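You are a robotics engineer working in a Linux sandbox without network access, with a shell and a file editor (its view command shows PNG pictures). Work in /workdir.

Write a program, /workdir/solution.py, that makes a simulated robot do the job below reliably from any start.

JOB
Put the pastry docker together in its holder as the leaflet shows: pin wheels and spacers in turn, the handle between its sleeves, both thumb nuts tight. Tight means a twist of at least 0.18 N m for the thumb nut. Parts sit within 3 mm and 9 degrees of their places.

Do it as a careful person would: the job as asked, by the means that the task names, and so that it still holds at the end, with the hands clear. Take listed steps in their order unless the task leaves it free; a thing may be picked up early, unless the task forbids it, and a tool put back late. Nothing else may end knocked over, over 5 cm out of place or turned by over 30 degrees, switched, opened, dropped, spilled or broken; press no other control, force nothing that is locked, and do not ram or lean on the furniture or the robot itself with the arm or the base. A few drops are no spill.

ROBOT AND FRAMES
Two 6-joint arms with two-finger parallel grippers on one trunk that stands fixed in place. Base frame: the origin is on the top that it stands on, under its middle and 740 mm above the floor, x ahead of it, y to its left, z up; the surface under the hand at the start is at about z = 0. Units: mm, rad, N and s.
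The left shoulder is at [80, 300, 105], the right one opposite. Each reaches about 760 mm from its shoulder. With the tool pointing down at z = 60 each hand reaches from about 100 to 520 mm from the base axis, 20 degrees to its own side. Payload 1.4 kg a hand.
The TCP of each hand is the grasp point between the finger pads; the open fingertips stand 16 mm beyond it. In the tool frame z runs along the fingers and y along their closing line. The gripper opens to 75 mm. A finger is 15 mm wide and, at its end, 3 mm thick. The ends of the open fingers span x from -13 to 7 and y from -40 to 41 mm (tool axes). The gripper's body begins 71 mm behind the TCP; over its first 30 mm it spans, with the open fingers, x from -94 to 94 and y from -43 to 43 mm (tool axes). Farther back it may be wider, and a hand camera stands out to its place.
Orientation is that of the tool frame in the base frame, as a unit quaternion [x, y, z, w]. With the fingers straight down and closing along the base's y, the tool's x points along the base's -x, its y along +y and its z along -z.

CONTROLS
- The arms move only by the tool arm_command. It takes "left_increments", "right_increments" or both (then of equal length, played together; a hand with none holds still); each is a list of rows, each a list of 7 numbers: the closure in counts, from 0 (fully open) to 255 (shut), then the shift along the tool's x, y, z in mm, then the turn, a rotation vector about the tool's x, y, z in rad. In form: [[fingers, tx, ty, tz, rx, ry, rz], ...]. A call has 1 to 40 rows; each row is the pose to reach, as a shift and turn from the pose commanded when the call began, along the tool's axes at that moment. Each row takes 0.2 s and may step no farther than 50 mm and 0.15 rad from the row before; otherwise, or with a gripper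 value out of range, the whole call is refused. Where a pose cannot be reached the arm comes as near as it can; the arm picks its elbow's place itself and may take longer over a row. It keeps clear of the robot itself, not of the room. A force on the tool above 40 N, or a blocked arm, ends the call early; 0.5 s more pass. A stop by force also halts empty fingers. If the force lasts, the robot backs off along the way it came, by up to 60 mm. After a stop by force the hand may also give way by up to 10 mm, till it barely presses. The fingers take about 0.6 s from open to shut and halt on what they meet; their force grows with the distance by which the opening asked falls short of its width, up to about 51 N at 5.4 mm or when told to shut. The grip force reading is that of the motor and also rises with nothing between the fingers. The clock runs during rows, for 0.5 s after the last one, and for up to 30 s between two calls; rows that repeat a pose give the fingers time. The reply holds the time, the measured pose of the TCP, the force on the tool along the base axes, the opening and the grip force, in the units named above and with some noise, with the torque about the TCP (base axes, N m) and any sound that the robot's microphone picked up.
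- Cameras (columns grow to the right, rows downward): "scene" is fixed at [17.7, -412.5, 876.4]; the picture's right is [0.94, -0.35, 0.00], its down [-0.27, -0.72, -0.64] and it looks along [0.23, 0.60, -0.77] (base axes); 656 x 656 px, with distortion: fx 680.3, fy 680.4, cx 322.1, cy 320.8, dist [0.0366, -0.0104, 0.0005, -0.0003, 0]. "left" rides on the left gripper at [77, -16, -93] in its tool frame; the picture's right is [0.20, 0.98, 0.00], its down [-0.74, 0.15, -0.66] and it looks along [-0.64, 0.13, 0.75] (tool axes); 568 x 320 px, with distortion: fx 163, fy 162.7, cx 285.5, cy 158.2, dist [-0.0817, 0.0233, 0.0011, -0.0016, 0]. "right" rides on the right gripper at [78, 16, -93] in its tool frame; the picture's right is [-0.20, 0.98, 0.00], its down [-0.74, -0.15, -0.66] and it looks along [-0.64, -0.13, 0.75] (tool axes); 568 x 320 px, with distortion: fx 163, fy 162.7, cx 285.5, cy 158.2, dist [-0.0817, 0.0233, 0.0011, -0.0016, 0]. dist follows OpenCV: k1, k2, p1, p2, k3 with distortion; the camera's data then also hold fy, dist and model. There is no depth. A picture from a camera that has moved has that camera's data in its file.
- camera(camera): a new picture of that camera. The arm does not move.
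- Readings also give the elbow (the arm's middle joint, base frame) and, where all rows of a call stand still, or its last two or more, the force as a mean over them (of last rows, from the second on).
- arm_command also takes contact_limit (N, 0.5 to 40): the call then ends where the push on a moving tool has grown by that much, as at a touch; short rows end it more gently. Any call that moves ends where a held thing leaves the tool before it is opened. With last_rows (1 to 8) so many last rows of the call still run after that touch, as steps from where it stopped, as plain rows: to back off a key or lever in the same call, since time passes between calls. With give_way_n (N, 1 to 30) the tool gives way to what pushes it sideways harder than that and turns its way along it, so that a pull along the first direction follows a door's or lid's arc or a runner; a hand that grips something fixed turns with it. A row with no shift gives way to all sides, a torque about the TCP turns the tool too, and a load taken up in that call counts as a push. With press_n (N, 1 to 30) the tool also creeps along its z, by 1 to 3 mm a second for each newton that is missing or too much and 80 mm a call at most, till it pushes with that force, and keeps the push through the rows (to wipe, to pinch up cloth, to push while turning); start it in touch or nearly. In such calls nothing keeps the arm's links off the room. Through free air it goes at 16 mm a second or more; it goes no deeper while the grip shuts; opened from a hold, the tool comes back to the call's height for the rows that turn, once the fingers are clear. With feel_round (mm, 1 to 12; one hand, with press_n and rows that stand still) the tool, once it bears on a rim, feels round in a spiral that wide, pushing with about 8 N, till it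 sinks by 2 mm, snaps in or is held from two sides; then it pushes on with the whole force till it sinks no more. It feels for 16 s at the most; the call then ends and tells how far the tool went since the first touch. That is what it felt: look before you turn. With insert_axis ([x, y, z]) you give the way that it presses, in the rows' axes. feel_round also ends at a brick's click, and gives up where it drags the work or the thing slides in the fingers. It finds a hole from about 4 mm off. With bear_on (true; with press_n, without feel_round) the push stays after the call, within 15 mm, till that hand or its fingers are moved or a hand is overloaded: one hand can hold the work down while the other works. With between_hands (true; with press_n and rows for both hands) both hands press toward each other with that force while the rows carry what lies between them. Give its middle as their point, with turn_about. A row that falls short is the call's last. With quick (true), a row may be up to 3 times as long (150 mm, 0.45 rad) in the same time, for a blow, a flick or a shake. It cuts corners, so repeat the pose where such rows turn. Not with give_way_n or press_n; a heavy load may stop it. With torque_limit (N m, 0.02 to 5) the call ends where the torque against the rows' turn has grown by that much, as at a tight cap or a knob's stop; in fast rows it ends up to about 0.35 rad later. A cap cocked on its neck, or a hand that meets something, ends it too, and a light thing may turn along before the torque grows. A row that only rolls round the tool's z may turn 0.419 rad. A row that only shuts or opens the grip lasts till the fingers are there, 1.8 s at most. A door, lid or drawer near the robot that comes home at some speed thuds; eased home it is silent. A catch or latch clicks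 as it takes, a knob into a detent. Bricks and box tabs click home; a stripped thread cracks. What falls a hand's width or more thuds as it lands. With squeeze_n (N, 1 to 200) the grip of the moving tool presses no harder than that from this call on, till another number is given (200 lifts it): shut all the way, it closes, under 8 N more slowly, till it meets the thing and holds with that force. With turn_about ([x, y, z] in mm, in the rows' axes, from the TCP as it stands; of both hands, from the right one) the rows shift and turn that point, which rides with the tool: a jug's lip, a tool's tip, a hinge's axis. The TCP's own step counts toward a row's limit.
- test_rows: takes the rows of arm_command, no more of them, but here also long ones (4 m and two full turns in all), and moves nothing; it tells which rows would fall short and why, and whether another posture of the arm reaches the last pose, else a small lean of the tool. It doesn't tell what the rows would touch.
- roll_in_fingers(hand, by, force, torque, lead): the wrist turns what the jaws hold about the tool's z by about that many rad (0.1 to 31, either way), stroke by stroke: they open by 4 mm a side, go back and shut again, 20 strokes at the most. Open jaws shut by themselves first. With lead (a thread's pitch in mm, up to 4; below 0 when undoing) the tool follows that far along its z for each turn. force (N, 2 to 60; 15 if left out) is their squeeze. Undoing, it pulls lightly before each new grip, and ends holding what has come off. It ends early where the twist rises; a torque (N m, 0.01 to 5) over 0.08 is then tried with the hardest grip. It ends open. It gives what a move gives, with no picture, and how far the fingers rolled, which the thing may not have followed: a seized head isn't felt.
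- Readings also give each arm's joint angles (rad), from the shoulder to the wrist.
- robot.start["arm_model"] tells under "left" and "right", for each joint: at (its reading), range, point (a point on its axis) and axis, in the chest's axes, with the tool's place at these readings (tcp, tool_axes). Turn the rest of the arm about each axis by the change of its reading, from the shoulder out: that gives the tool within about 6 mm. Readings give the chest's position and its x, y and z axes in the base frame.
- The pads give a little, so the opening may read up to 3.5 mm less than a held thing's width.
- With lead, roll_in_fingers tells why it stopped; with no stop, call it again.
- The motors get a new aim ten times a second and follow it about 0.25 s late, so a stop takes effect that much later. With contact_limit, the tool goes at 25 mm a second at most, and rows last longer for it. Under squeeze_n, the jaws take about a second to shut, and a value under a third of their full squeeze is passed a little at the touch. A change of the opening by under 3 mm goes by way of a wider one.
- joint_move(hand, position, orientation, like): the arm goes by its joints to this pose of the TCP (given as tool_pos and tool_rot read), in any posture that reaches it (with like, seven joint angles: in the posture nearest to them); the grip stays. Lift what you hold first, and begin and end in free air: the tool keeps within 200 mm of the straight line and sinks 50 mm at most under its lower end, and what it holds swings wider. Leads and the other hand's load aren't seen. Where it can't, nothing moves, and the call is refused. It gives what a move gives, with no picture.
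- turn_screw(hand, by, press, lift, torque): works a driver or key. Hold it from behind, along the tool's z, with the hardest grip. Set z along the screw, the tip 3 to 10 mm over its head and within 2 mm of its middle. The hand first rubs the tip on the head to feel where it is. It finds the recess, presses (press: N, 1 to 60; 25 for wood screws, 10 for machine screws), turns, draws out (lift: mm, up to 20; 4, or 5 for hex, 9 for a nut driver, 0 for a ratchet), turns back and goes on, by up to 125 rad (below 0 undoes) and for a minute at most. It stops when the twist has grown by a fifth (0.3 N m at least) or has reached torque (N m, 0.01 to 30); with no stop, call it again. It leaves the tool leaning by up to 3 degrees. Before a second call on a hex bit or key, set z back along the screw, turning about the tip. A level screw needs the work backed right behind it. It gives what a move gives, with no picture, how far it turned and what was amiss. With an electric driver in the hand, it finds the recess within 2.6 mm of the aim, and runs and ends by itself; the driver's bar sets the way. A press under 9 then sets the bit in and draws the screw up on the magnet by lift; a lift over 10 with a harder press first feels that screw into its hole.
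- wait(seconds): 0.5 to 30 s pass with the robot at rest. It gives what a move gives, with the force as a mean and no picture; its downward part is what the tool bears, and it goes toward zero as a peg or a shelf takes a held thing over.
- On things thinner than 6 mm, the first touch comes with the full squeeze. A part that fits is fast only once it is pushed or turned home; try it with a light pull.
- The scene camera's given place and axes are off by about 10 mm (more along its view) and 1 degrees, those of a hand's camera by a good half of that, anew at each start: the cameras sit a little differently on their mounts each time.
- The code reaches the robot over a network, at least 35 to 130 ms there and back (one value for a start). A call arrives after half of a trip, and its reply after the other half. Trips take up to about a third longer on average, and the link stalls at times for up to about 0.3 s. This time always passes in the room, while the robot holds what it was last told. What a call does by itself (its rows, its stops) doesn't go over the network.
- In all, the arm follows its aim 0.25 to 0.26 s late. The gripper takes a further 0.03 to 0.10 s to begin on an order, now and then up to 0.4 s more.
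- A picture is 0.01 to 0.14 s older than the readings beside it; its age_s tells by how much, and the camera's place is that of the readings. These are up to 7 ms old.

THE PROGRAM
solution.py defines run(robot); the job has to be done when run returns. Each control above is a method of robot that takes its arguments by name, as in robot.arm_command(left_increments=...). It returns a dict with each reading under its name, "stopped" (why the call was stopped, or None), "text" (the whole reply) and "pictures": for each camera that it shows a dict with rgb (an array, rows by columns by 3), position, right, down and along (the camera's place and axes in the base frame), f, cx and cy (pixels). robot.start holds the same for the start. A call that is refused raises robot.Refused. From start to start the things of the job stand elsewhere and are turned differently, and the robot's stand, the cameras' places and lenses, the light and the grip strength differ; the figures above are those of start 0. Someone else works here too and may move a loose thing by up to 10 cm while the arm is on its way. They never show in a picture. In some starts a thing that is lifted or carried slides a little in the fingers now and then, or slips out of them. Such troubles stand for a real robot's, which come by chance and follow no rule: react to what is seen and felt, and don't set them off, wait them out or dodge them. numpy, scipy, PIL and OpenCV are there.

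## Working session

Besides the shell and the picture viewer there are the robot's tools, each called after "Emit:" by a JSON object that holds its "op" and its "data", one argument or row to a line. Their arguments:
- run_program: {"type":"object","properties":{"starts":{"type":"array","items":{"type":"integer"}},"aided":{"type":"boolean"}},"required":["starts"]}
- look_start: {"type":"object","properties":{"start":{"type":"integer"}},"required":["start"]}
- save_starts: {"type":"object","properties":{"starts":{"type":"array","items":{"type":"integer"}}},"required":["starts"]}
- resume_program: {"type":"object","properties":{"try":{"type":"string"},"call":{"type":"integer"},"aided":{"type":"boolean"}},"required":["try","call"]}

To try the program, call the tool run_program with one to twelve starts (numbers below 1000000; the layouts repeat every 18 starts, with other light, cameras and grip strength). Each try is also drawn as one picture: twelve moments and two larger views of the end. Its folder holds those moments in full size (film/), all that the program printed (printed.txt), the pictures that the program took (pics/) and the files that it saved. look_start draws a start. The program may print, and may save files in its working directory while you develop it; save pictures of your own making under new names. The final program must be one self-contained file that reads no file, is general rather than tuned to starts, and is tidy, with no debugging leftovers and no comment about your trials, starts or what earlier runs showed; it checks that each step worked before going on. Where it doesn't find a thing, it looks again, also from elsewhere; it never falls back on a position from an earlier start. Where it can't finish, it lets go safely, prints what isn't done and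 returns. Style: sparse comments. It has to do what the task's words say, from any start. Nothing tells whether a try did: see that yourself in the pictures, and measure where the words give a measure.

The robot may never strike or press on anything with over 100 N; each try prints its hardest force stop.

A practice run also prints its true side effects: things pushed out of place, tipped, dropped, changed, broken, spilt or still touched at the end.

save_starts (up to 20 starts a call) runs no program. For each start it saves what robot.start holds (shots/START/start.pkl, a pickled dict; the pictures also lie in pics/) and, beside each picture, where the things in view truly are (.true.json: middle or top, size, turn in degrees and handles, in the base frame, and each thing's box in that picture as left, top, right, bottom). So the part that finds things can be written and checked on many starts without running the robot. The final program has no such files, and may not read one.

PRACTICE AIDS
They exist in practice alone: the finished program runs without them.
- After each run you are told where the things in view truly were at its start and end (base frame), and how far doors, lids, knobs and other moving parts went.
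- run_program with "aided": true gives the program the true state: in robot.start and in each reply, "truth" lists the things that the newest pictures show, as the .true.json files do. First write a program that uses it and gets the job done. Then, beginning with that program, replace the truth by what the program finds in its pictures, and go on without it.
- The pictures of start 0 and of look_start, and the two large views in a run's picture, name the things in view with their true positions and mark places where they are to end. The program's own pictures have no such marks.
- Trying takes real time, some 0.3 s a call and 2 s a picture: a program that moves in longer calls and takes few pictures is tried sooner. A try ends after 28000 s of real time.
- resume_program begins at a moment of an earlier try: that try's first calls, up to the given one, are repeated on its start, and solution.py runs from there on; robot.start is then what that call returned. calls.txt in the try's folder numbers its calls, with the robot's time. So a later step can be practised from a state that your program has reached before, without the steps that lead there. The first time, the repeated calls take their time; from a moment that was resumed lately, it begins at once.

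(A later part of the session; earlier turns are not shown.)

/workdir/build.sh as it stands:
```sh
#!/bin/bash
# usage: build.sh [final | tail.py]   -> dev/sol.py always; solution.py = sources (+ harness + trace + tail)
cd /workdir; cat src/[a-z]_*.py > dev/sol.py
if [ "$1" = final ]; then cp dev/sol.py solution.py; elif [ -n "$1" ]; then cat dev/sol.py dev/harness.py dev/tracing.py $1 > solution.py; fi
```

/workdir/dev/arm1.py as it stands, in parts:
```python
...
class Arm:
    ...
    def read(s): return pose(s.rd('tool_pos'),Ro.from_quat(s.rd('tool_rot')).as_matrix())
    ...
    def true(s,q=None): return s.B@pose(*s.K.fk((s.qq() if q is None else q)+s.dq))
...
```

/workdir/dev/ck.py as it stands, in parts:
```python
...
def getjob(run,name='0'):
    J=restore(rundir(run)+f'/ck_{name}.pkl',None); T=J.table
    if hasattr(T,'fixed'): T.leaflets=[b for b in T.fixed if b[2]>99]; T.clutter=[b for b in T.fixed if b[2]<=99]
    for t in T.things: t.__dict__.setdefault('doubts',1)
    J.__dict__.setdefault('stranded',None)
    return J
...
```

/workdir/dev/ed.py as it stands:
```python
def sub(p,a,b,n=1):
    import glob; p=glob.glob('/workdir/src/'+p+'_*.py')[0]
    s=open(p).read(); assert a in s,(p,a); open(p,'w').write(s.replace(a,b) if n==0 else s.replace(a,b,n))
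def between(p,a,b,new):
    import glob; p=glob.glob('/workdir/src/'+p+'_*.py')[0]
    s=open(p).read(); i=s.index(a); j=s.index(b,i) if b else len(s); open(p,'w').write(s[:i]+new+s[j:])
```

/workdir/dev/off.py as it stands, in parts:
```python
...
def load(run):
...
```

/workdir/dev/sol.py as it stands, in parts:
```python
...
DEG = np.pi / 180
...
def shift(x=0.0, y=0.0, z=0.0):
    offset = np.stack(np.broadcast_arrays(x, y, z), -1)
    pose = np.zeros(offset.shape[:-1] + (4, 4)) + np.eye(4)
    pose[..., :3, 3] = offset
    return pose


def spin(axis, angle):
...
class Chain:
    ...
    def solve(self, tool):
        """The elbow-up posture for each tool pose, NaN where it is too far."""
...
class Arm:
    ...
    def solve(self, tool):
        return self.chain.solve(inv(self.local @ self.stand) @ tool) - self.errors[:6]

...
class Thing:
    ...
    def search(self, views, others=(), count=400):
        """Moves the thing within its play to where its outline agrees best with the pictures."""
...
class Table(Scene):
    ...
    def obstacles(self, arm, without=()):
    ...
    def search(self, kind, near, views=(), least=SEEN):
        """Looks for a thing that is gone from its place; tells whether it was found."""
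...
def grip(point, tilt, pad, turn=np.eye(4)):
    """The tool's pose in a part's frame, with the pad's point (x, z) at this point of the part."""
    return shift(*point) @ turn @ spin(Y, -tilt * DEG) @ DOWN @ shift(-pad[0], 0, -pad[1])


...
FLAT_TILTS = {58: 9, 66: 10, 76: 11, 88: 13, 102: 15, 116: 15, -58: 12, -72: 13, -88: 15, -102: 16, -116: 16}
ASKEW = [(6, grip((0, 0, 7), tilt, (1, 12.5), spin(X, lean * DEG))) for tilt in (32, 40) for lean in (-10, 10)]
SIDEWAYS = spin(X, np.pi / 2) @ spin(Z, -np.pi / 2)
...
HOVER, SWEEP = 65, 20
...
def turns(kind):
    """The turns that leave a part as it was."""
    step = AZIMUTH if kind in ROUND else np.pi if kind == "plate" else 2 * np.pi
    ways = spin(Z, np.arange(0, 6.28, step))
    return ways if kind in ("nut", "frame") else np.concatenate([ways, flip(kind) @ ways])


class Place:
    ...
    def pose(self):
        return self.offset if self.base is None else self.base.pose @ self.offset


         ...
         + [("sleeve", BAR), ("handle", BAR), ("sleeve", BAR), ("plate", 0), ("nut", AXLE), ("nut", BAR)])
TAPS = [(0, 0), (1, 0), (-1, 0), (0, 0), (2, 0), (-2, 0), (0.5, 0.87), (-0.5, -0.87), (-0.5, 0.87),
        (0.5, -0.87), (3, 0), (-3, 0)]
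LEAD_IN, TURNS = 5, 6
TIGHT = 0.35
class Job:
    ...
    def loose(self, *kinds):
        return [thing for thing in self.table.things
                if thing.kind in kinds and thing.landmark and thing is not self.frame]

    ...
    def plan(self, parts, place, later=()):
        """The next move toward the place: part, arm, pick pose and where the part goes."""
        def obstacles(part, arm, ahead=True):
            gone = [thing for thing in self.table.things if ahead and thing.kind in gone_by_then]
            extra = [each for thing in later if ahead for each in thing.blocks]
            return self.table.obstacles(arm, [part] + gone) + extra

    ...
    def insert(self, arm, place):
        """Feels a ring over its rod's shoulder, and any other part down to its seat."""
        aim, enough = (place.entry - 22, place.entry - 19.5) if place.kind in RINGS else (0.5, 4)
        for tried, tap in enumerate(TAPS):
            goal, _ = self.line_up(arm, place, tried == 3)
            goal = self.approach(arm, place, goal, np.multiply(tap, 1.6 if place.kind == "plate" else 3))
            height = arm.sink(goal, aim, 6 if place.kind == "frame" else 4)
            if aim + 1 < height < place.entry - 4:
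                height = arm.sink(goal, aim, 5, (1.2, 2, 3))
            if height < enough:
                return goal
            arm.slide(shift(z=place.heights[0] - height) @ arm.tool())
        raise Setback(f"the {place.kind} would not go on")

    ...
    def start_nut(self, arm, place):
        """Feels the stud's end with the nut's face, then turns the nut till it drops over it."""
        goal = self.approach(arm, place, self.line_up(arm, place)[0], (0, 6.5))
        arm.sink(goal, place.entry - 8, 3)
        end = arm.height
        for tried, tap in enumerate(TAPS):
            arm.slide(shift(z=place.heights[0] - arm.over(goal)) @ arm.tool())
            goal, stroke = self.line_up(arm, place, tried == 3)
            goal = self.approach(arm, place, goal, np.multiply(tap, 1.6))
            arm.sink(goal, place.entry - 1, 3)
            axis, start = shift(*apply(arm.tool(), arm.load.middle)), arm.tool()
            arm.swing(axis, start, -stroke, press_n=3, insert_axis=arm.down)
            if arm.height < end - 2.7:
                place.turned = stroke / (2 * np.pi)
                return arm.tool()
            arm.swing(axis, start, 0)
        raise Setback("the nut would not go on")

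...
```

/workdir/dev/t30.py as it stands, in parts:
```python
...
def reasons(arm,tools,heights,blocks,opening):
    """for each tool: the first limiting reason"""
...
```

```bash
cd /workdir/dev; cat lk.py; python3 -c "
import json,glob
d=json.load(open(glob.glob('../shots/0/pics/*scene.true.json')[0]))
for t in d['things']:
    if 'frame' in t['name'] or 'plate' in t['name'] or 'hold' in t['name']: print(t)
print([k for k in d])"; python3 lk.py 36.54 6 75 485 495 505 525; cat ../src/c_view.py
```

```text
"""lk.py RUN.start k crop calls...: pictures of looks with the fitted outlines"""
from off import *
def getlooks(run):
    r,arms,pics,_=load(run); LK={l['call']:l for l in pickle.load(open(r.dir+'/looks.pkl','rb'))}
    return r,arms,{p[0]:p for p in pics},LK
def mkview(arms,P,LK,c):
    v=view(arms,P[c]); l=LK[c]; a=v.arm
    a.errors[11:]=untwist(inv(a.drawn_mount)@l['mount']); v.pose=l['pose']; v.cover_hand(); return v,l
if __name__=='__main__':
    r,arms,P,LK=getlooks(sys.argv[1]); k=int(sys.argv[2]); rad=int(sys.argv[3]); ims=[]
    for c in map(int,sys.argv[4:]):
        v,l=mkview(arms,P,LK,c); T=[Thing(kk,p,None) for kk,p,lm in l['things']]
        if l['load']: T.append(Thing(l['load'][0],l['tool']@l['load'][1],None))
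        box=(apply(l['tool'],[0,0,10.]),rad) if rad else None
        ims+=[overlay(v,[],k,box),overlay(v,T,k,box,T)]
    mont(ims,'/workdir/v/a.png',4 if rad else 2,1)
{'name': 'docker frame', 'centre': [436.0, -133.0, 24.0], 'size': [86.0, 30.0, 158.0], 'yaw': -166.0, 'tilt': 90, 'foot_top_z': [9.0, 39.0], 'box': [498, 449, 598, 516]}
{'name': 'cheek plate', 'centre': [366.0, 251.0, 16.0], 'size': [86.0, 30.0, 5.0], 'yaw': -86.0, 'tilt': 0, 'foot_top_z': [13.0, 18.0], 'box': [375, 299, 412, 339]}
['time_s', 'things']


# Pictures

BLUE, BLACK, RED, PALE = range(4)
FINGERTIP = np.array([4.3, 1.66, 15.7])


def hand_bodies(opening):
    """The corners of the two fingers and of the palm, in the tool frame."""
    finger = np.array([[4, 0, 16.5], [4, 3.5, 16.5], [7.5, 0, 10], [7.5, 4.5, 10], [7.5, 0, -58],
                       [7.5, 26, -58], [-85, 0, -58], [-85, 32, -58]]) + [0, opening / 2, 0]
    return finger, finger * [1, -1, 1], grid([-94, 8], [-80, -30, 30, 80], [-62, -130]).T


class View:
    """A hand camera's picture, with the posture it was taken in and what was seen in it."""

    def __init__(self, arm, picture):
        self.arm, self.opening = arm, arm.opening
        self.posture = arm.chain.solve(camera_pose(picture) @ inv(arm.drawn_mount))
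        self.pose = arm.camera(self.posture)[0]
        self.slack = np.zeros(6)
        self.sightings = {}
        self.focal = np.array([picture["f"], picture.get("fy", picture["f"])])
        self.centre = np.array([picture["cx"], picture["cy"]])
        self.distortion = np.array(picture["dist"], float)
        self.rgb = picture["rgb"]
        self.size = np.array(self.rgb.shape[1::-1])
        self.cover_hand()
        pixels, seen = self.locate(grid(range(120, 460, 10), range(-400, 400, 10), [0]).T)
        colours = self.sample(self.rgb, pixels[None])[0][seen]
        colours = colours if len(colours) > 30 else self.rgb[:60].reshape(-1, 3)
        self.wood = np.median(colours, 0).astype(np.float32)

    def image(self):
        return cv2.GaussianBlur(self.rgb.astype(np.float32), (0, 0), 0.6)

    def without(self, bodies):
        """Which pixels are clear of these convex bodies, given in the camera's frame."""
        hidden = np.pad(np.zeros(self.size[::-1] - 2, np.uint8), 1, constant_values=1)
        for body in bodies:
            pixels = self.project(body[body[:, Z] > 1]).clip(-2000, 2000).round().astype(np.int32)
            if len(pixels) > 2:
                cv2.fillConvexPoly(hidden, cv2.convexHull(pixels), 1)
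        return cv2.dilate(hidden, np.ones((7, 7))) == 0

    def cover_hand(self, load=()):
        back = inv(self.arm.mount)
        self.clear = self.without([apply(back, body) for body in [*hand_bodies(self.opening), *load]])

    def project(self, points):
        """Pixels of points given in the camera's frame."""
        depth = np.maximum(points[..., Z], 1e-3)
        x, y = np.clip(points[..., X] / depth, -4, 4), np.clip(points[..., Y] / depth, -4, 4)
        k1, k2, p1, p2, k3 = self.distortion.tolist()
        r2 = x * x + y * y
        gain = 1 + r2 * (k1 + r2 * (k2 + r2 * k3)) + 2 * (p1 * y + p2 * x)
        return np.stack([x * gain + p2 * r2, y * gain + p1 * r2], -1) * self.focal + self.centre

    def shows(self, pixels):
        column, row = np.moveaxis(np.clip(pixels.round(), 0, self.size - 1).astype(int), -1, 0)
        return self.clear[row, column]

    def locate(self, points):
        points = apply(inv(self.pose), points)
        pixels = self.project(points)
        return pixels, self.shows(pixels) & (points[..., Z] > 10)

    def ground(self, pixels, height):
        lens = np.column_stack([np.diag([*self.focal, 0])[:, :2], [*self.centre, 1]])
        flat = cv2.undistortPointsIter(np.reshape(pixels, (-1, 1, 2)).astype(float), lens,
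                                       self.distortion, None, None, (3, 40, 1e-6))[:, 0]
        rays = np.column_stack([flat, np.ones(len(flat))]) @ self.pose[:3, :3].T
        return self.pose[:3, 3] + rays * (height - self.pose[Z, 3]) / np.minimum(rays[:, Z:], -0.01)

    def residuals(self, points, sighting):
        """How far camera-frame points lie from their seen edges, and what motion changes that."""
        pixels = self.project(points + np.vstack([np.zeros(3), 0.01 * np.eye(3)])[:, None])
        slopes = ((pixels[1:] - pixels[0]) * sighting[:, 5:7]).sum(-1).T / 0.01
        misses = ((sighting[:, 3:5] - pixels[0]) * sighting[:, 5:7]).sum(1)
        return misses, np.hstack([slopes, np.cross(points, slopes)])

    @staticmethod
    def sample(image, pixels, method=cv2.INTER_LINEAR):
        return cv2.remap(image, pixels.astype(np.float32), None, method, None, cv2.BORDER_REPLICATE)

    def field(self):
        """Edge strength, 0 to 1, as a complex number with twice the angle of the edge's normal."""
        image = np.log(self.image + 20)
        slope = (cv2.Sobel(image, -1, 1, 0) + 1j * cv2.Sobel(image, -1, 0, 1)) / 8
        field = (slope * slope).sum(2).astype(np.complex64)
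        field /= np.abs(field) + 0.008
        return cv2.GaussianBlur(field.real, (0, 0), 0.7) + 1j * cv2.GaussianBlur(field.imag, (0, 0), 0.7)

    def outline(self, thing, others=()):
        """Points of the thing's edges that this picture would show, their pixels and normals."""
        place = inv(self.pose) @ thing.pose
        edges = thing.shape.visible(inv(place)[:3, 3])
        eye = self.pose[:3, 3]
        for other in others:
            if other is not thing and other.may_hide(thing, eye):
                back = inv(other.pose)
                points = apply(back @ thing.pose, edges[:, :3])
                edges = edges[~other.shape.hides(points, apply(back, eye))]
        points = apply(place, edges[:, :3])
        pixels = self.project(points)
        tangents = self.project(apply(place, edges[:, :3] + 0.05 * edges[:, 3:6])) - pixels
        normals = tangents[:, ::-1] * [1, -1] / (norm(tangents, axis=1, keepdims=True) + 1e-9)
        shown = np.flatnonzero(self.shows(pixels) & (points[:, Z] > 15))
        travelled = np.cumsum(np.minimum(norm(tangents[shown], axis=1) * edges[shown, 13] * 20, 3))
        pitch = max(1.5, travelled.max(initial=0) / 160)
        shown = shown[np.diff(travelled // pitch, prepend=0) > 0]
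        return np.hstack([edges[shown, :3], pixels[shown], normals[shown]])

    def agreement(self, outline, poses):
        """How well the outline, moved to each pose, lies on edges of the picture."""
        points = apply((inv(self.pose) @ poses).astype(np.float32), outline[:, :3])
        column, row = np.moveaxis(np.clip(self.project(points) + 0.5, 0, self.size - 1).astype(int), -1, 0)
        return (self.field[row, column] * (outline[:, 5] - 1j * outline[:, 6]) ** 2).real.sum(1)

    def sighting(self, outline, radius):
        """The outline moved onto the picture's edges within this radius, with a weight for each."""
        offsets = np.arange(-2 * radius - 2, 2 * radius + 2.1, 0.5)
        across = outline[:, None, 3:5] + offsets[:, None] * outline[:, None, 5:7]
        profile = self.sample(self.image, across, cv2.INTER_CUBIC)
        slope = norm(profile[:, 2:] - profile[:, :-2], axis=2)
        before, here, after = slope[:, :-2], slope[:, 1:-1], slope[:, 2:]
        peak = (here >= before) & (here > after) & (here > 7)
        places = offsets[2:-2] + peak * (before - after) / np.minimum(before - 2 * here + after, -1e-6) / 4
        scores = peak * np.minimum(here, 60) ** 0.7 * np.exp(-(places / radius) ** 2)
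        best = np.arange(len(outline)), scores.argmax(1)
        weights = np.sqrt(peak[best] * np.minimum(here[best] / 25, 1))
        pixels = outline[:, 3:5] + places[best][:, None] * outline[:, 5:7]
        return np.column_stack([outline[:, :3], pixels, outline[:, 5:7], weights])

    def tones(self):
        """How blue, black, red and pale each pixel is beside the wood of the table, 0 to 1."""
        red, green, blue = np.moveaxis(np.log((self.image + 10) / (self.wood + 10)), -1, 0)
        cool = blue - red
        unshaded = np.maximum((cool - 0.05) / 0.2, (-1 - red) / 0.3)
        tones = [np.minimum((cool - 0.8) / 0.3, (-0.2 - red) / 0.3),
                 np.min([(-0.65 - red) / 0.4, (1.15 - cool) / 0.2, unshaded], 0),
                 (red - green - 0.35) / 0.3,
                 np.minimum((cool - 0.15) / 0.2, (red + 0.8) / 0.3)]
        return np.clip(np.stack(tones, -1), 0, 1)

    def blobs(self):
        """Tone and middle pixel of each small thing that lies whole and near in the picture."""
        tones, blobs = self.tones(), []
        tones[..., PALE] *= cv2.dilate(tones[..., BLUE], np.ones((7, 7))) < 0.3
        for tone, least, most in ((BLUE, 150, 1000), (BLACK, 250, 2600), (RED, 1500, 5000),
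                                  (PALE, 900, 3000)):
            patch = (tones[..., tone] > 0.5).astype(np.uint8)
            for rim in cv2.findContours(patch, cv2.RETR_EXTERNAL, cv2.CHAIN_APPROX_NONE)[0]:
                if len(rim) < 14 or not self.shows(rim).all():
                    continue
                spots = self.ground(rim, 10)
                reach = norm(spots.mean(0) - self.pose[:3, 3])
                area = cv2.contourArea(spots[:, :2].astype(np.float32))
                if least < area < most and reach < 2.1 * self.pose[Z, 3] and spots[:, X].max() < 500:
                    moments = cv2.moments(rim)
                    blobs.append((tone, np.array([moments["m10"], moments["m01"]]) / moments["m00"]))
        return blobs


def point_sighting(point, pixel, spread):
    """Rows of (point on the thing, pixel, normal of the edge, weight) for one seen point."""
    return np.array([[*point, *pixel, *normal, 1 / spread] for normal in np.eye(2)])


def fingertips(views):
    """A sighting of both fingertips from pictures that share their opening."""
    view = views[0]
    light = np.percentile([each.image[..., 0] / each.wood[0] for each in views], 75, axis=0)
    back, rows = inv(view.arm.mount), []
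    for side in (-1, 1):
        tip = (FINGERTIP + [0, view.opening / 2, 0]) * [1, side, 1]
        guess, behind = view.project(apply(back, [tip, tip - [0, 0, 5]]))
        ahead = (guess - behind) / norm(guess - behind)
        aside = np.array([-ahead[1], ahead[0]])
        along, across = np.mgrid[-45:36:0.25, -24:24:0.25]
        window = guess + along[..., None] * ahead + across[..., None] * aside
        patch = view.sample(light.astype(np.float32), window, cv2.INTER_CUBIC)
        level = (np.percentile(patch, 3) + np.median(patch[-60:])) / 2
        labels = cv2.connectedComponents((patch < level).astype(np.uint8))[1]
        inside = labels == np.bincount(labels[:, 56:-56].ravel(), minlength=2)[1:].argmax() + 1
        end = along[inside].max(initial=-45)
        if -35 < end < 35:
            pixel = guess + end * ahead + across[inside & (along > end - 2)].mean() * aside
            rows.append(point_sighting(tip, pixel, 0.5))
    return np.vstack(rows + [np.zeros((0, 8))])
```

View /workdir/v/a.png

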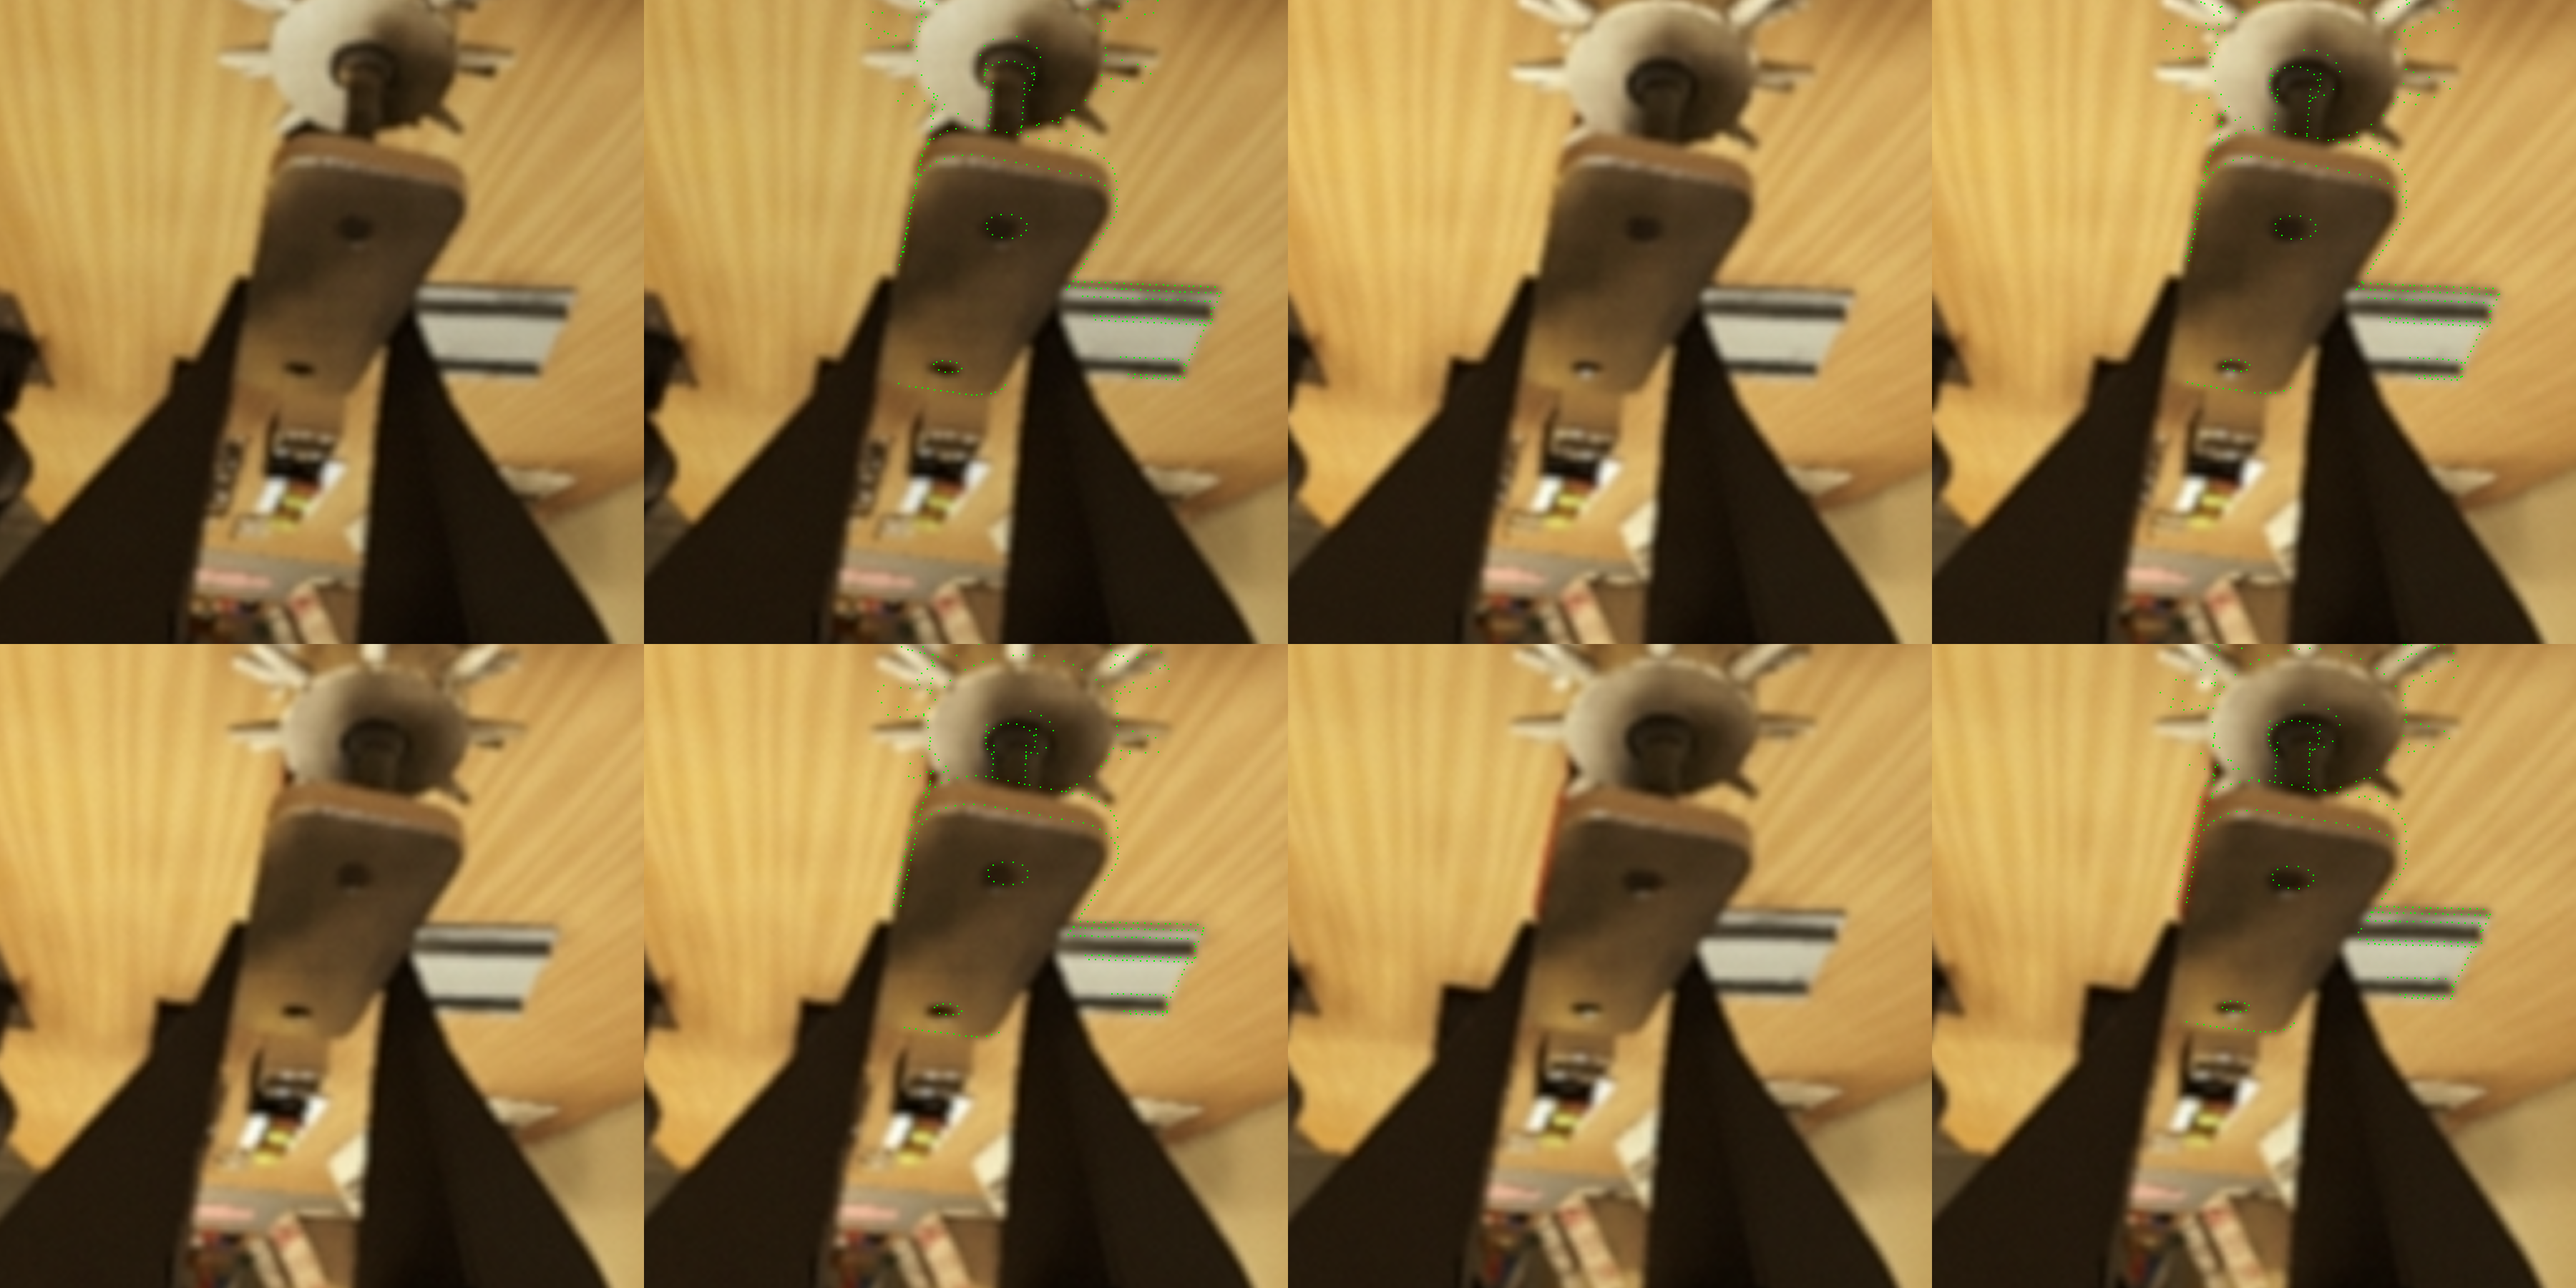

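```bash
cd /workdir; for f in runs/036_start*/trace.txt runs/034_start*/trace.txt; do n=$(awk '/step 13/,/step 14/' $f | grep -c approach); [ $n -gt 0 ] || continue; echo -n "$(echo $f | cut -c6-16) taps $n: before "; awk '/step 11/,/step 13/' $f | grep -o "frame \[.*" | tail -4 | awk '{gsub(/[][]/," "); printf "(%s %s|%s %s) ", $3,$2,$5,$7}'; echo -n " hover "; awk '/step 13/,/step 14/' $f | grep "load plate" | grep -o "frame \[.*" | head -1 | awk '{gsub(/[][]/," "); printf "(%s %s|%s %s) ", $3,$2,$5,$7}';  echo -n " after "; awk '/enter plate/,/step 15/' $f | grep -o "frame \[.*" | head -1 | awk '{gsub(/[][]/," "); printf "(%s %s|%s %s) ", $3,$2,$5,$7}'; echo; done
```

```text
036_start46 taps 3: before (2.1 -0.4|0.7 0.1) (0.5 -0.3|0.1 0.5) (0.1 -0.|-0. 0.) (0. -0.1|0.1 0.3)  hover (0.4 0.4|0.1 0.5)  after (0.4 0.3|0.1 0.9) 
036_start49 taps 1: before (0.6 -0.|-0. 0.1) (2.7 -0.4|1.4 -0.2) (0.2 0.4|0.4 0.8) (0.2 -0.1|0.2 0.8)  hover (0.2 0.2|0.2 0.6)  after (0.2 0.4|-0.1 0.9) 
036_start50 taps 3: before (0.1 -0.3|-0. 0.) (0.5 -0.1|0.3 -0.5) (0.2 0.2|0.2 0.5) (0.3 0.2|0.4 0.)  hover (0.1 0.4|0.2 0.3)  after (0.1 0.2|0.1 0.7) 
036_start51 taps 2: before (2.2 -0.6|0.9 -1.) (0.2 -0.1|0.3 0.2) (0.1 -0.1|0.2 0.2)  hover (0. -0.1|-0. -0.1)  after (0.1 0.4|-0.1 0.) 
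036_start53 taps 8: before (0.5 0.2|0.1 -0.2) (-0.2 -0.2|-0. 0.) (0.1 0.1|0.2 0.4) (0.1 0.1|0.2 0.2)  hover (0.8 -0.9|0.5 0.2)  after (0.4 -0.9|-0. -0.6) 
036_start54 taps 26: before (0.4 0.5|0.2 -0.1) (0.5 0.3|0.3 0.2) (1.1 0.|0.4 0.6) (1.1 -0.2|0.4 0.6)  hover (-0.1 0.3|-0.3 0.2)  after (0. 0.|-0.1 0.6) 
036_start55 taps 1: before (0.5 -0.1|0.1 -0.1) (0.6 0.1|0.2 0.) (-0.1 -0.5|-0.1 1.3) (0.1 -0.5|0.3 -0.1)  hover (0. -0.5|0. 0.3)  after (-0.2 -0.4|-0.3 0.6) 
036_start59 taps 1: before (0.4 -0.2|0.2 -0.3) (0.3 0.1|-0.1 0.3) (0.4 -0.4|0.2 0.7) (0.5 -0.5|0.3 0.7)  hover  after (0.4 0.2|-0. 0.1) 
036_start60 taps 1: before (0.7 -0.2|0.3 0.2) (0.2 -0.|0. 0.4) (0.1 -0.|0.2 0.4)  hover (0.1 -0.1|-0.3 -0.1)  after (0.1 -0.4|-0.2 -0.) 
036_start62 taps 1: before (0.3 -0.3|0.1 -0.) (2.1 -0.1|1. -0.1) (0.5 0.1|0.5 0.6) (0.6 -0.3|0.5 0.7)  hover (0.1 -0.8|-0. -0.1)  after (0. -0.8|-0.1 1.) 
034_start29 taps 1: before (0.4 0.3|0.2 1.1) (0.4 0.5|-0. -0.3) (-0.7 0.2|-1.2 0.7) (-1.1 0.3|-1.4 -0.)  hover (0.2 0.9|0.1 -0.1)  after (-0.2 -0.2|-0.1 0.6) 
034_start30 taps 1: before (0.1 0.7|-0.3 0.5) (0.4 0.4|-0.5 0.2) (0.6 0.1|0.1 -0.3) (0.5 0.1|0.1 -0.3)  hover (0.3 -0.7|-0.3 -0.3)  after (0.2 -0.8|-0.3 -0.2) 
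034_start31 taps 6: before (0.4 0.1|0. -0.4) (0.3 0.3|0. 0.2) (0.2 0.2|-0.1 0.5) (-0.4 0.1|-0. 0.7)  hover (0.2 0.2|0.2 0.6)  after (0.4 0.5|-0.1 0.6) 
034_start38 taps 1: before (0.1 -0.5|0.2 0.4) (0.1 0.3|0.4 0.4) (0.2 1.2|0.3 0.4) (0.4 -0.1|0.5 0.6)  hover (0.3 -0.3|-0. -0.4)  after (0.2 0.2|-0.1 -0.2) 
034_start39 taps 20: before (0. 0.3|-0.2 -0.1) (0. -0.1|0.3 -0.) (0.9 -0.1|0.4 0.6) (1.1 -0.|0.4 0.4)  hover (-0.2 0.4|0.2 0.1)  after (-0.1 -0.4|0.2 0.8) 
034_start40 taps 4: before (1.2 -0.3|0.3 0.5) (0.1 -0.1|0.3 0.2) (0.6 -0.1|0.5 0.4) (0.5 0.1|0.5 0.2)  hover (0.1 -0.3|-0. -0.2)  after (0.1 -0.6|-0.1 -0.) 
034_start45 taps 4: before (0.1 0.1|-0.2 -0.5) (0.2 0.5|0.8 -1.) (-0.1 -0.1|0.1 0.1) (-0.2 -0.3|0.2 -0.2)  hover (0.2 -0.3|-0.1 -0.2)  after (0.1 -0.2|-0.2 -0.2) 
```

```bash
cd /workdir; python3 - <<'E'
import glob,re,collections
C=collections.defaultdict(list)
for f in sorted(glob.glob('runs/03[46]_start*/trace.txt')):
    kind=None
    for l in open(f):
        if '=== step' in l: kind=l.split()[-1]; n=0
        if 'approach' in l:
            off=re.search(r'approach (\[.*?\])',l).group(1)
            if '6.5' not in off: n+=1
        if ' enter ' in l: C[kind].append((n,off,f[5:16])); n=0
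for k,v in C.items():
    print(k,len(v),'first',sum(x[0]==1 for x in v),[(x[0],x[1]) for x in v if x[0]!=1])
E
```

```text
Traceback (most recent call last):
  File "<stdin>", line 8, in <module>
AttributeError: 'NoneType' object has no attribute 'group'
```

```bash
cd /workdir; python3 - <<'E'
import glob,re,collections
C=collections.defaultdict(list)
for f in sorted(glob.glob('runs/03[46]_start*/trace.txt')):
    kind=None
    for l in open(f):
        if '=== step' in l: kind=l.split()[-1]; n=0
        if '  approach [' in l:
            off=re.search(r'approach (\[.*?\])',l).group(1)
            if '6.5' not in off: n+=1
        if ' enter ' in l: C[kind].append((n,off,f[5:16])); n=0
for k,v in C.items():
    print(k,len(v),'first',sum(x[0]==1 for x in v),[(x[0],x[1]) for x in v if x[0]!=1])
E
```

```text
frame 24 first 19 [(3, '[-3  0]'), (3, '[-3  0]'), (3, '[-3  0]'), (3, '[-3  0]'), (3, '[-3  0]')]
wheel 116 first 114 [(2, '[3 0]'), (3, '[-3  0]')]
spacer 92 first 91 [(2, '[3 0]')]
sleeve 37 first 36 [(3, '[-3  0]')]
handle 19 first 16 [(2, '[0 0]'), (2, '[0 0]'), (2, '[0 0]')]
plate 17 first 8 [(6, '[-3.2  0. ]'), (20, '[-0.8 -1.4]'), (4, '[0. 0.]'), (4, '[0. 0.]'), (3, '[-1.6  0. ]'), (3, '[-1.6  0. ]'), (2, '[1.6 0. ]'), (8, '[-0.8 -1.4]'), (26, '[1.6 0. ]')]
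nut 34 first 34 []
```

```bash
cd /workdir/dev; python3 - <<'E'
from ed import *
between('i','TAPS = [','LEAD_IN','''TAPS = [np.sqrt(tap) * spin(Z, 0.74 + 2.4 * tap)[:2, X] for tap in range(12)]
TAP_SPACINGS = {"plate": (1.2, 1), "nut": (1.2, 1), "frame": (3, 1.2)}
''')
sub('i','LEAD_IN, TURNS = 5, 6','TURNS = 6')
sub('i','np.multiply(tap, 1.6 if place.kind == "plate" else 3))','tap * TAP_SPACINGS.get(place.kind, (2.5, 1.2)))')
sub('i','np.multiply(tap, 1.6))','tap * TAP_SPACINGS["nut"])')
E
cd ..; ./build.sh; grep -n "LEAD_IN" src/*; python3 - <<'E'
import re,ast
s=open('/workdir/dev/sol.py').read()
names=set(n.name for n in ast.walk(ast.parse(s)) if isinstance(n,(ast.FunctionDef,ast.ClassDef)))|set(n.id for n in ast.walk(ast.parse(s)) if isinstance(n,ast.Name) and isinstance(n.ctx,ast.Store))|set(n.attr for n in ast.walk(ast.parse(s)) if isinstance(n,ast.Attribute) and isinstance(n.ctx,ast.Store))
print([n for n in names if len(re.findall(r'\b'+n+r'\b',s))<2])
L=[len(l) for l in s.split('\n')]; print(len(L),[sum(x>k for x in L) for k in (100,105,110,115,120)])
exec(s); print(np.round(TAPS,1).tolist())
E
cd dev; python3 - <<'E'
from t30 import *
J=getjob('36.61','8'); T=J.table; place=J.places[J.done]; part=J.loose('spacer')[0]
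for p in [(659,326,0),(661,316,0),(620,320,0),(640,340,0)]:
  part.pose=shift(*p); L=T.leaflets
  for r in (0,-10):
    T.leaflets=[[*e[:3],r,*e[4:]] for e in L]; m=J.plan([part],place); print(p,r,m and (m[1].side,m[3].pose[:3,3],np.degrees(m[1].solve(m[2])).round()))
  T.leaflets=L
E
```

```text
['run']
2041 [51, 27, 9, 1, 0]
[[0.0, 0.0], [-1.0, 0.0], [1.0, -1.0], [-0.1, 1.7], [-1.2, -1.6], [2.2, 0.4], [-2.1, 1.3], [0.7, -2.6], [1.3, 2.5], [-2.8, -1.0], [2.9, -1.2], [-1.4, 3.0]]
(659, 326, 0) 0 None
(659, 326, 0) -10 None
(661, 316, 0) 0 None
(661, 316, 0) -10 None
(620, 320, 0) 0 None
(620, 320, 0) -10 ('left', array([276.3, 102.9, 118.9]), array([ 13.,  62., -45., -27., -27., 108.]))
(640, 340, 0) 0 None
(640, 340, 0) -10 ('left', array([276.3, 102.9, 118.9]), array([  4.,  55., -38., -50.,  -2.,  -4.]))
```

```bash
cd /workdir/dev; python3 - <<'E'
from t30 import *
J=getjob('36.61','8'); T=J.table; place=J.places[J.done]; part=J.loose('spacer')[0]; arm=T.arms[0]
print(np.round(T.leaflets,2))
T.leaflets=[[*e[:3],-10,*e[4:]] for e in T.leaflets]
for p in [(659,326,0),(640,340,0)]:
  part.pose=shift(*p)
  for op in (42,34):
    for tilt in (32,40,44):
      for lean in (0,-10,-16):
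        for pz in (11.5,12.5,13.5):
          g=grip((0,0,7),tilt,(1,pz),spin(X,lean*DEG))
          R=reasons(arm,part.pose@turns('spacer')@g,[HOVER,30,0],T.obstacles(arm,[part]),op)
          if R: r=R[0]; print(p,op,tilt,lean,pz,'gap %.0f own %.0f m %.2f'%r[1:4],*r[4:]); break
E
python3 lk.py 36.61 3 0 299 >/dev/null 2>&1; ls ../runs/036_start61/film | head -20
```

```text
[[663.5  81.2 300.    0.  150.  211.8   0.    0.2]]
(659, 326, 0) 42 40 0 11.5 gap -4 own 60 m 0.81 [664.0, 81.0, 300.0, -10.0] [  2.  51. -28. -64.  -2.  -2.] 40.0
(659, 326, 0) 42 40 -10 13.5 gap 6 own 60 m 0.80 [1190, 0, 900, 0] [  5.  51. -29. -64. -12.   2.] 41.0
(659, 326, 0) 42 44 0 11.5 gap -4 own 60 m 1.01 [664.0, 81.0, 300.0, -10.0] [  2.  47. -20. -73.  -2.  -2.] 44.0
(659, 326, 0) 42 44 -10 13.5 gap 6 own 60 m 1.00 [664.0, 81.0, 300.0, -10.0] [  5.  48. -20. -73. -11.   2.] 45.0
(659, 326, 0) 34 40 0 11.5 gap -2 own 60 m 0.81 [664.0, 81.0, 300.0, -10.0] [  2.  51. -28. -64.  -2.  -2.] 40.0
(659, 326, 0) 34 40 -10 12.5 gap 5 own 60 m 0.80 [1190, 0, 900, 0] [  5.  51. -29. -64. -12.   2.] 41.0
(659, 326, 0) 34 44 0 11.5 gap -1 own 60 m 0.94 [664.0, 81.0, 300.0, -10.0] [  5.  49. -23. -70. -14. -15.] 44.0
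(659, 326, 0) 34 44 -10 12.5 gap 10 own 60 m 1.00 [664.0, 81.0, 300.0, -10.0] [  5.  48. -20. -73. -11.   2.] 45.0
(640, 340, 0) 42 32 0 11.5 gap 10 own 60 m 0.48 [1190, 0, 900, 0] [  4.  55. -39. -49.  -2.  -4.] 32.0
(640, 340, 0) 42 32 -10 13.5 gap 11 own 60 m 0.40 [1190, 0, 900, 0] [  7.  56. -41. -48. -13.  -1.] 33.0
(640, 340, 0) 42 40 0 11.5 gap 10 own 60 m 0.92 [664.0, 81.0, 300.0, -10.0] [  4.  46. -19. -68.  -3.  -4.] 40.0
(640, 340, 0) 42 40 -10 13.5 gap 21 own 60 m 0.90 [664.0, 81.0, 300.0, -10.0] [  7.  47. -20. -67. -13.   0.] 41.0
(640, 340, 0) 42 44 0 11.5 gap 11 own 60 m 0.84 [664.0, 81.0, 300.0, -10.0] [  9.  49. -23. -64. -26. -31.] 44.0
(640, 340, 0) 42 44 -10 13.5 gap 20 own 60 m 1.07 [664.0, 81.0, 300.0, -10.0] [  7.  44. -13. -76. -13.   1.] 45.0
(640, 340, 0) 34 32 0 11.5 gap 10 own 60 m 0.48 [1190, 0, 900, 0] [  4.  55. -39. -49.  -2.  -4.] 32.0
(640, 340, 0) 34 32 -10 12.5 gap 10 own 60 m 0.40 [1190, 0, 900, 0] [  7.  56. -41. -48. -13.  -1.] 33.0
(640, 340, 0) 34 40 0 11.5 gap 12 own 60 m 0.92 [664.0, 81.0, 300.0, -10.0] [  4.  46. -19. -68.  -3.  -4.] 40.0
(640, 340, 0) 34 40 -10 12.5 gap 24 own 60 m 0.90 [1190, 0, 900, 0] [  7.  47. -21. -67. -13.   0.] 41.0
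(640, 340, 0) 34 44 0 11.5 gap 15 own 60 m 0.84 [664.0, 81.0, 300.0, -10.0] [  9.  49. -23. -64. -26. -31.] 44.0
(640, 340, 0) 34 44 -10 12.5 gap 24 own 60 m 1.07 [664.0, 81.0, 300.0, -10.0] [  7.  44. -13. -76. -13.   1.] 45.0
00_0s.png
01_34s.png
02_74s.png
03_146s.png
04_215s.png
05_305s.png
06_377s.png
07_523s.png
08_732s.png
09_904s.png
10_1056s.png
11_1209s.png
```

```bash
cd /workdir/dev; python3 - <<'E'
from ed import *
sub('h','''ASKEW = [(6, grip((0, 0, 7), tilt, (1, 12.5), spin(X, lean * DEG))) for tilt in (32, 40) for lean in (-10, 10)]''',
'''ASKEW = [(7, grip((0, 0, 7), tilt, (1, 13.5), spin(X, lean * DEG)))
         for tilt in (32, 42) for lean in (-10, 10)]''')
E
../build.sh; python3 - <<'E'
from t30 import *
J=getjob('36.61','8'); T=J.table; place=J.places[J.done]; part=J.loose('spacer')[0]
for p in [(659,326,0),(661,316,0),(620,320,0),(640,340,0),(560,310,0),(500,200,0),(490,100,0)]:
  part.pose=shift(*p); L=T.leaflets
  for r in (0,-10):
    T.leaflets=[[*e[:3],r,*e[4:]] for e in L]; m=J.plan([part],place); print(p,r,m and (m[1].side,m[3].pose[:3,3],np.degrees(m[1].solve(m[2])).round()))
  T.leaflets=L
E
cat dry.py | head -60; cat all.txt
```

```text
(659, 326, 0) 0 None
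(659, 326, 0) -10 ('left', array([276.3, 102.9, 118.9]), array([  5.,  50., -24., -69., -12.,   2.]))
(661, 316, 0) 0 None
(661, 316, 0) -10 None
(620, 320, 0) 0 None
(620, 320, 0) -10 ('left', array([276.3, 102.9, 118.9]), array([  7.,  44., -14., -69., -23., -12.]))
(640, 340, 0) 0 ('left', array([276.3, 102.9, 118.9]), array([  9.,  50., -25., -64., -24., -13.]))
(640, 340, 0) -10 ('left', array([276.3, 102.9, 118.9]), array([  4.,  55., -38., -50.,  -2.,  -4.]))
(560, 310, 0) 0 None
(560, 310, 0) -10 ('left', array([276.3, 102.9, 118.9]), array([ 10.,  42., -15., -43., -41., -84.]))
(500, 200, 0) 0 ('left', array([276.3, 102.9, 118.9]), array([-13.,  19.,  24., -85.,  -2.,  -2.]))
(500, 200, 0) -10 ('left', array([276.3, 102.9, 118.9]), array([-15.,  25.,  13., -70.,   7.,  13.]))
(490, 100, 0) 0 ('left', array([276.3, 102.9, 118.9]), array([-29.,  31.,   3., -64.,  14.,  24.]))
(490, 100, 0) -10 ('left', array([276.3, 102.9, 118.9]), array([-27.,  29.,   6., -68.,   5.,  10.]))
"""Dry run of the job logic from a checkpoint with a kinematic fake robot and no vision."""
from ck import *
import random,os
os.chdir('/tmp'); open('trace.txt','w')
import sol
G=vars(sol); exec(open('/workdir/dev/harness.py').read(),G); 
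class FakeBot:
    Refused=KeyError
    def __init__(s): s.log=[0]; s.t=0
    def setup(s,J): s.J=J; s.reply=dict(J.table.link.reply); s.reply['text']=''; s.slip=SLIP
    def wait(s,**k): s.log.append(0); return s.reply
    def test_rows(s,**k): s.log.append(0); return dict(text='every row is in reach')
    def arm_command(s,press_n=None,insert_axis=None,torque_limit=None,quick=False,squeeze_n=None,contact_limit=None,**k):
        s.log.append(0); (name,rows),=k.items(); side=name[:-11]; J=s.J; arm=[a for a in J.arms if a.side==side][0]; rows=np.array(rows); assert len(rows)<=40 and np.isfinite(rows).all()
        T=twist(np.vstack([np.zeros(6),rows[:,1:]])); d=untwist(inv(T[:-1])@T[1:]); f=3 if quick else 1
        assert norm(d[:,:3],axis=1).max()<=50*f and norm(d[:,3:],axis=1).max()<=.15*f,('step',np.abs(d).max(0))
        r=s.reply=dict(s.reply); r['stopped']=None; r['time']+=.2*len(rows)+.6; place=J.places[min(J.done,15)]
        pose=arm.read_pose@T[-1]; tq=.07
        if torque_limit and place.turned>5.8: pose=arm.read_pose@T[len(T)//2]; r['stopped']='torque'
        elif squeeze_n is None and place.turned>5.8 and len(rows)<3: tq=.6
        if press_n and arm.load is not None:
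            p=arm.tool(arm.chain.solve(pose))@arm.load.pose; z=min(apply(p,arm.load.shape.corners)[:,2]); floor=0
            if norm((p-place.pose)[:2,3])<15: floor=min(apply(place.pose,arm.load.shape.corners)[:,2])+((11 if norm((p-place.pose)[:2,3])>2.5 else 6) if place.screwed else 0)
            pose=pose@shift(*np.array(insert_axis)*min(z-floor,2.5*len(rows)))
        q=arm.chain.solve(pose); ja=np.zeros(7); ja[arm.chain.joints]=q*arm.chain.signs+Chain.REST; r[side+'_joint angles']=ja; r[side+'_wrist_torque']=[0,0,tq]
        w=75-rows[-1,0]/3.4
        if rows[-1,0]==255:
            if r[side+'_grip_width']>1 and getattr(s,side,0)!=255:
                t=min([t for t in J.table.things if t.kind in WIDTHS],key=lambda t:norm(t.balls[:,:3]-arm.tool()[:3,3],axis=1).min()+.3*norm(t.middle-arm.tool()[:3,3])*(t.kind in ROUND)-(12 if t.kind==place.kind else 0)); w=WIDTHS[t.kind]
            else: w=r[side+'_grip_width']
            if arm.load is not None and not press_n and len(rows)>4 and w>1 and random.random()<s.slip: w=0; r['stopped']='left the tool'
        setattr(s,side,rows[-1,0]); r[side+'_grip_width']=w
        return r
class V: sightings={}; pose=None
def look(T,arm,doubt=False): T.link.robot.log+=[0,0]; arm.load is not None and setattr(arm.load,'support',1); return V()
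def search(T,kind,near,views=(),least=0):
    import itertools; p=random.choice(list(itertools.islice(free_spots(kind,random.choice(RESTS[kind]) if FALL else RESTS[kind][0],near,T.obstacles(None)),10))); t=Thing(kind,p,None); T.note(t,t.pose); T.things.append(t); return True
Table.look=look; Table.refind=lambda T,t,v:True; Table.search=search
class E: support=.9
G['examine']=lambda *a:E
exec(open('/workdir/dev/tracing.py').read().replace("; checkpoint(J, str(J.done))",""),G)
SLIP=float(sys.argv[2]) if len(sys.argv)>2 else 0; FALL=len(sys.argv)>3; random.seed(1)
run=sys.argv[1]; J=getjob(run,'0' if int(run.split('.')[0])>=25 else 'survey'); bot=FakeBot(); T=J.table; T.link.robot=bot
fresh=dict(clear_height=0,unseen=[],giver=None)
for k,v in fresh.items(): J.__dict__.setdefault(k,v)
for a in T.arms: a.failures=[]
J.lay_out(); bot.setup(J); G['JOB'].append(J); t=time.time()
J.prepare=J.make_room
try: J.work()
except Setback as e: print('STOP',e)
J.withdraw(); print(run,'done',J.done,G['now'](J),'%.0fs'%(time.time()-t)); print('\n'.join(l[:100] for l in G['OUT'] if 'SETBACK' in l))
27.18 27.19 34.38 34.39 34.40 34.41 34.42 27.25 27.26 34.45 27.28 34.29 34.30 34.31 34.32 34.33 34.34 27.35
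```

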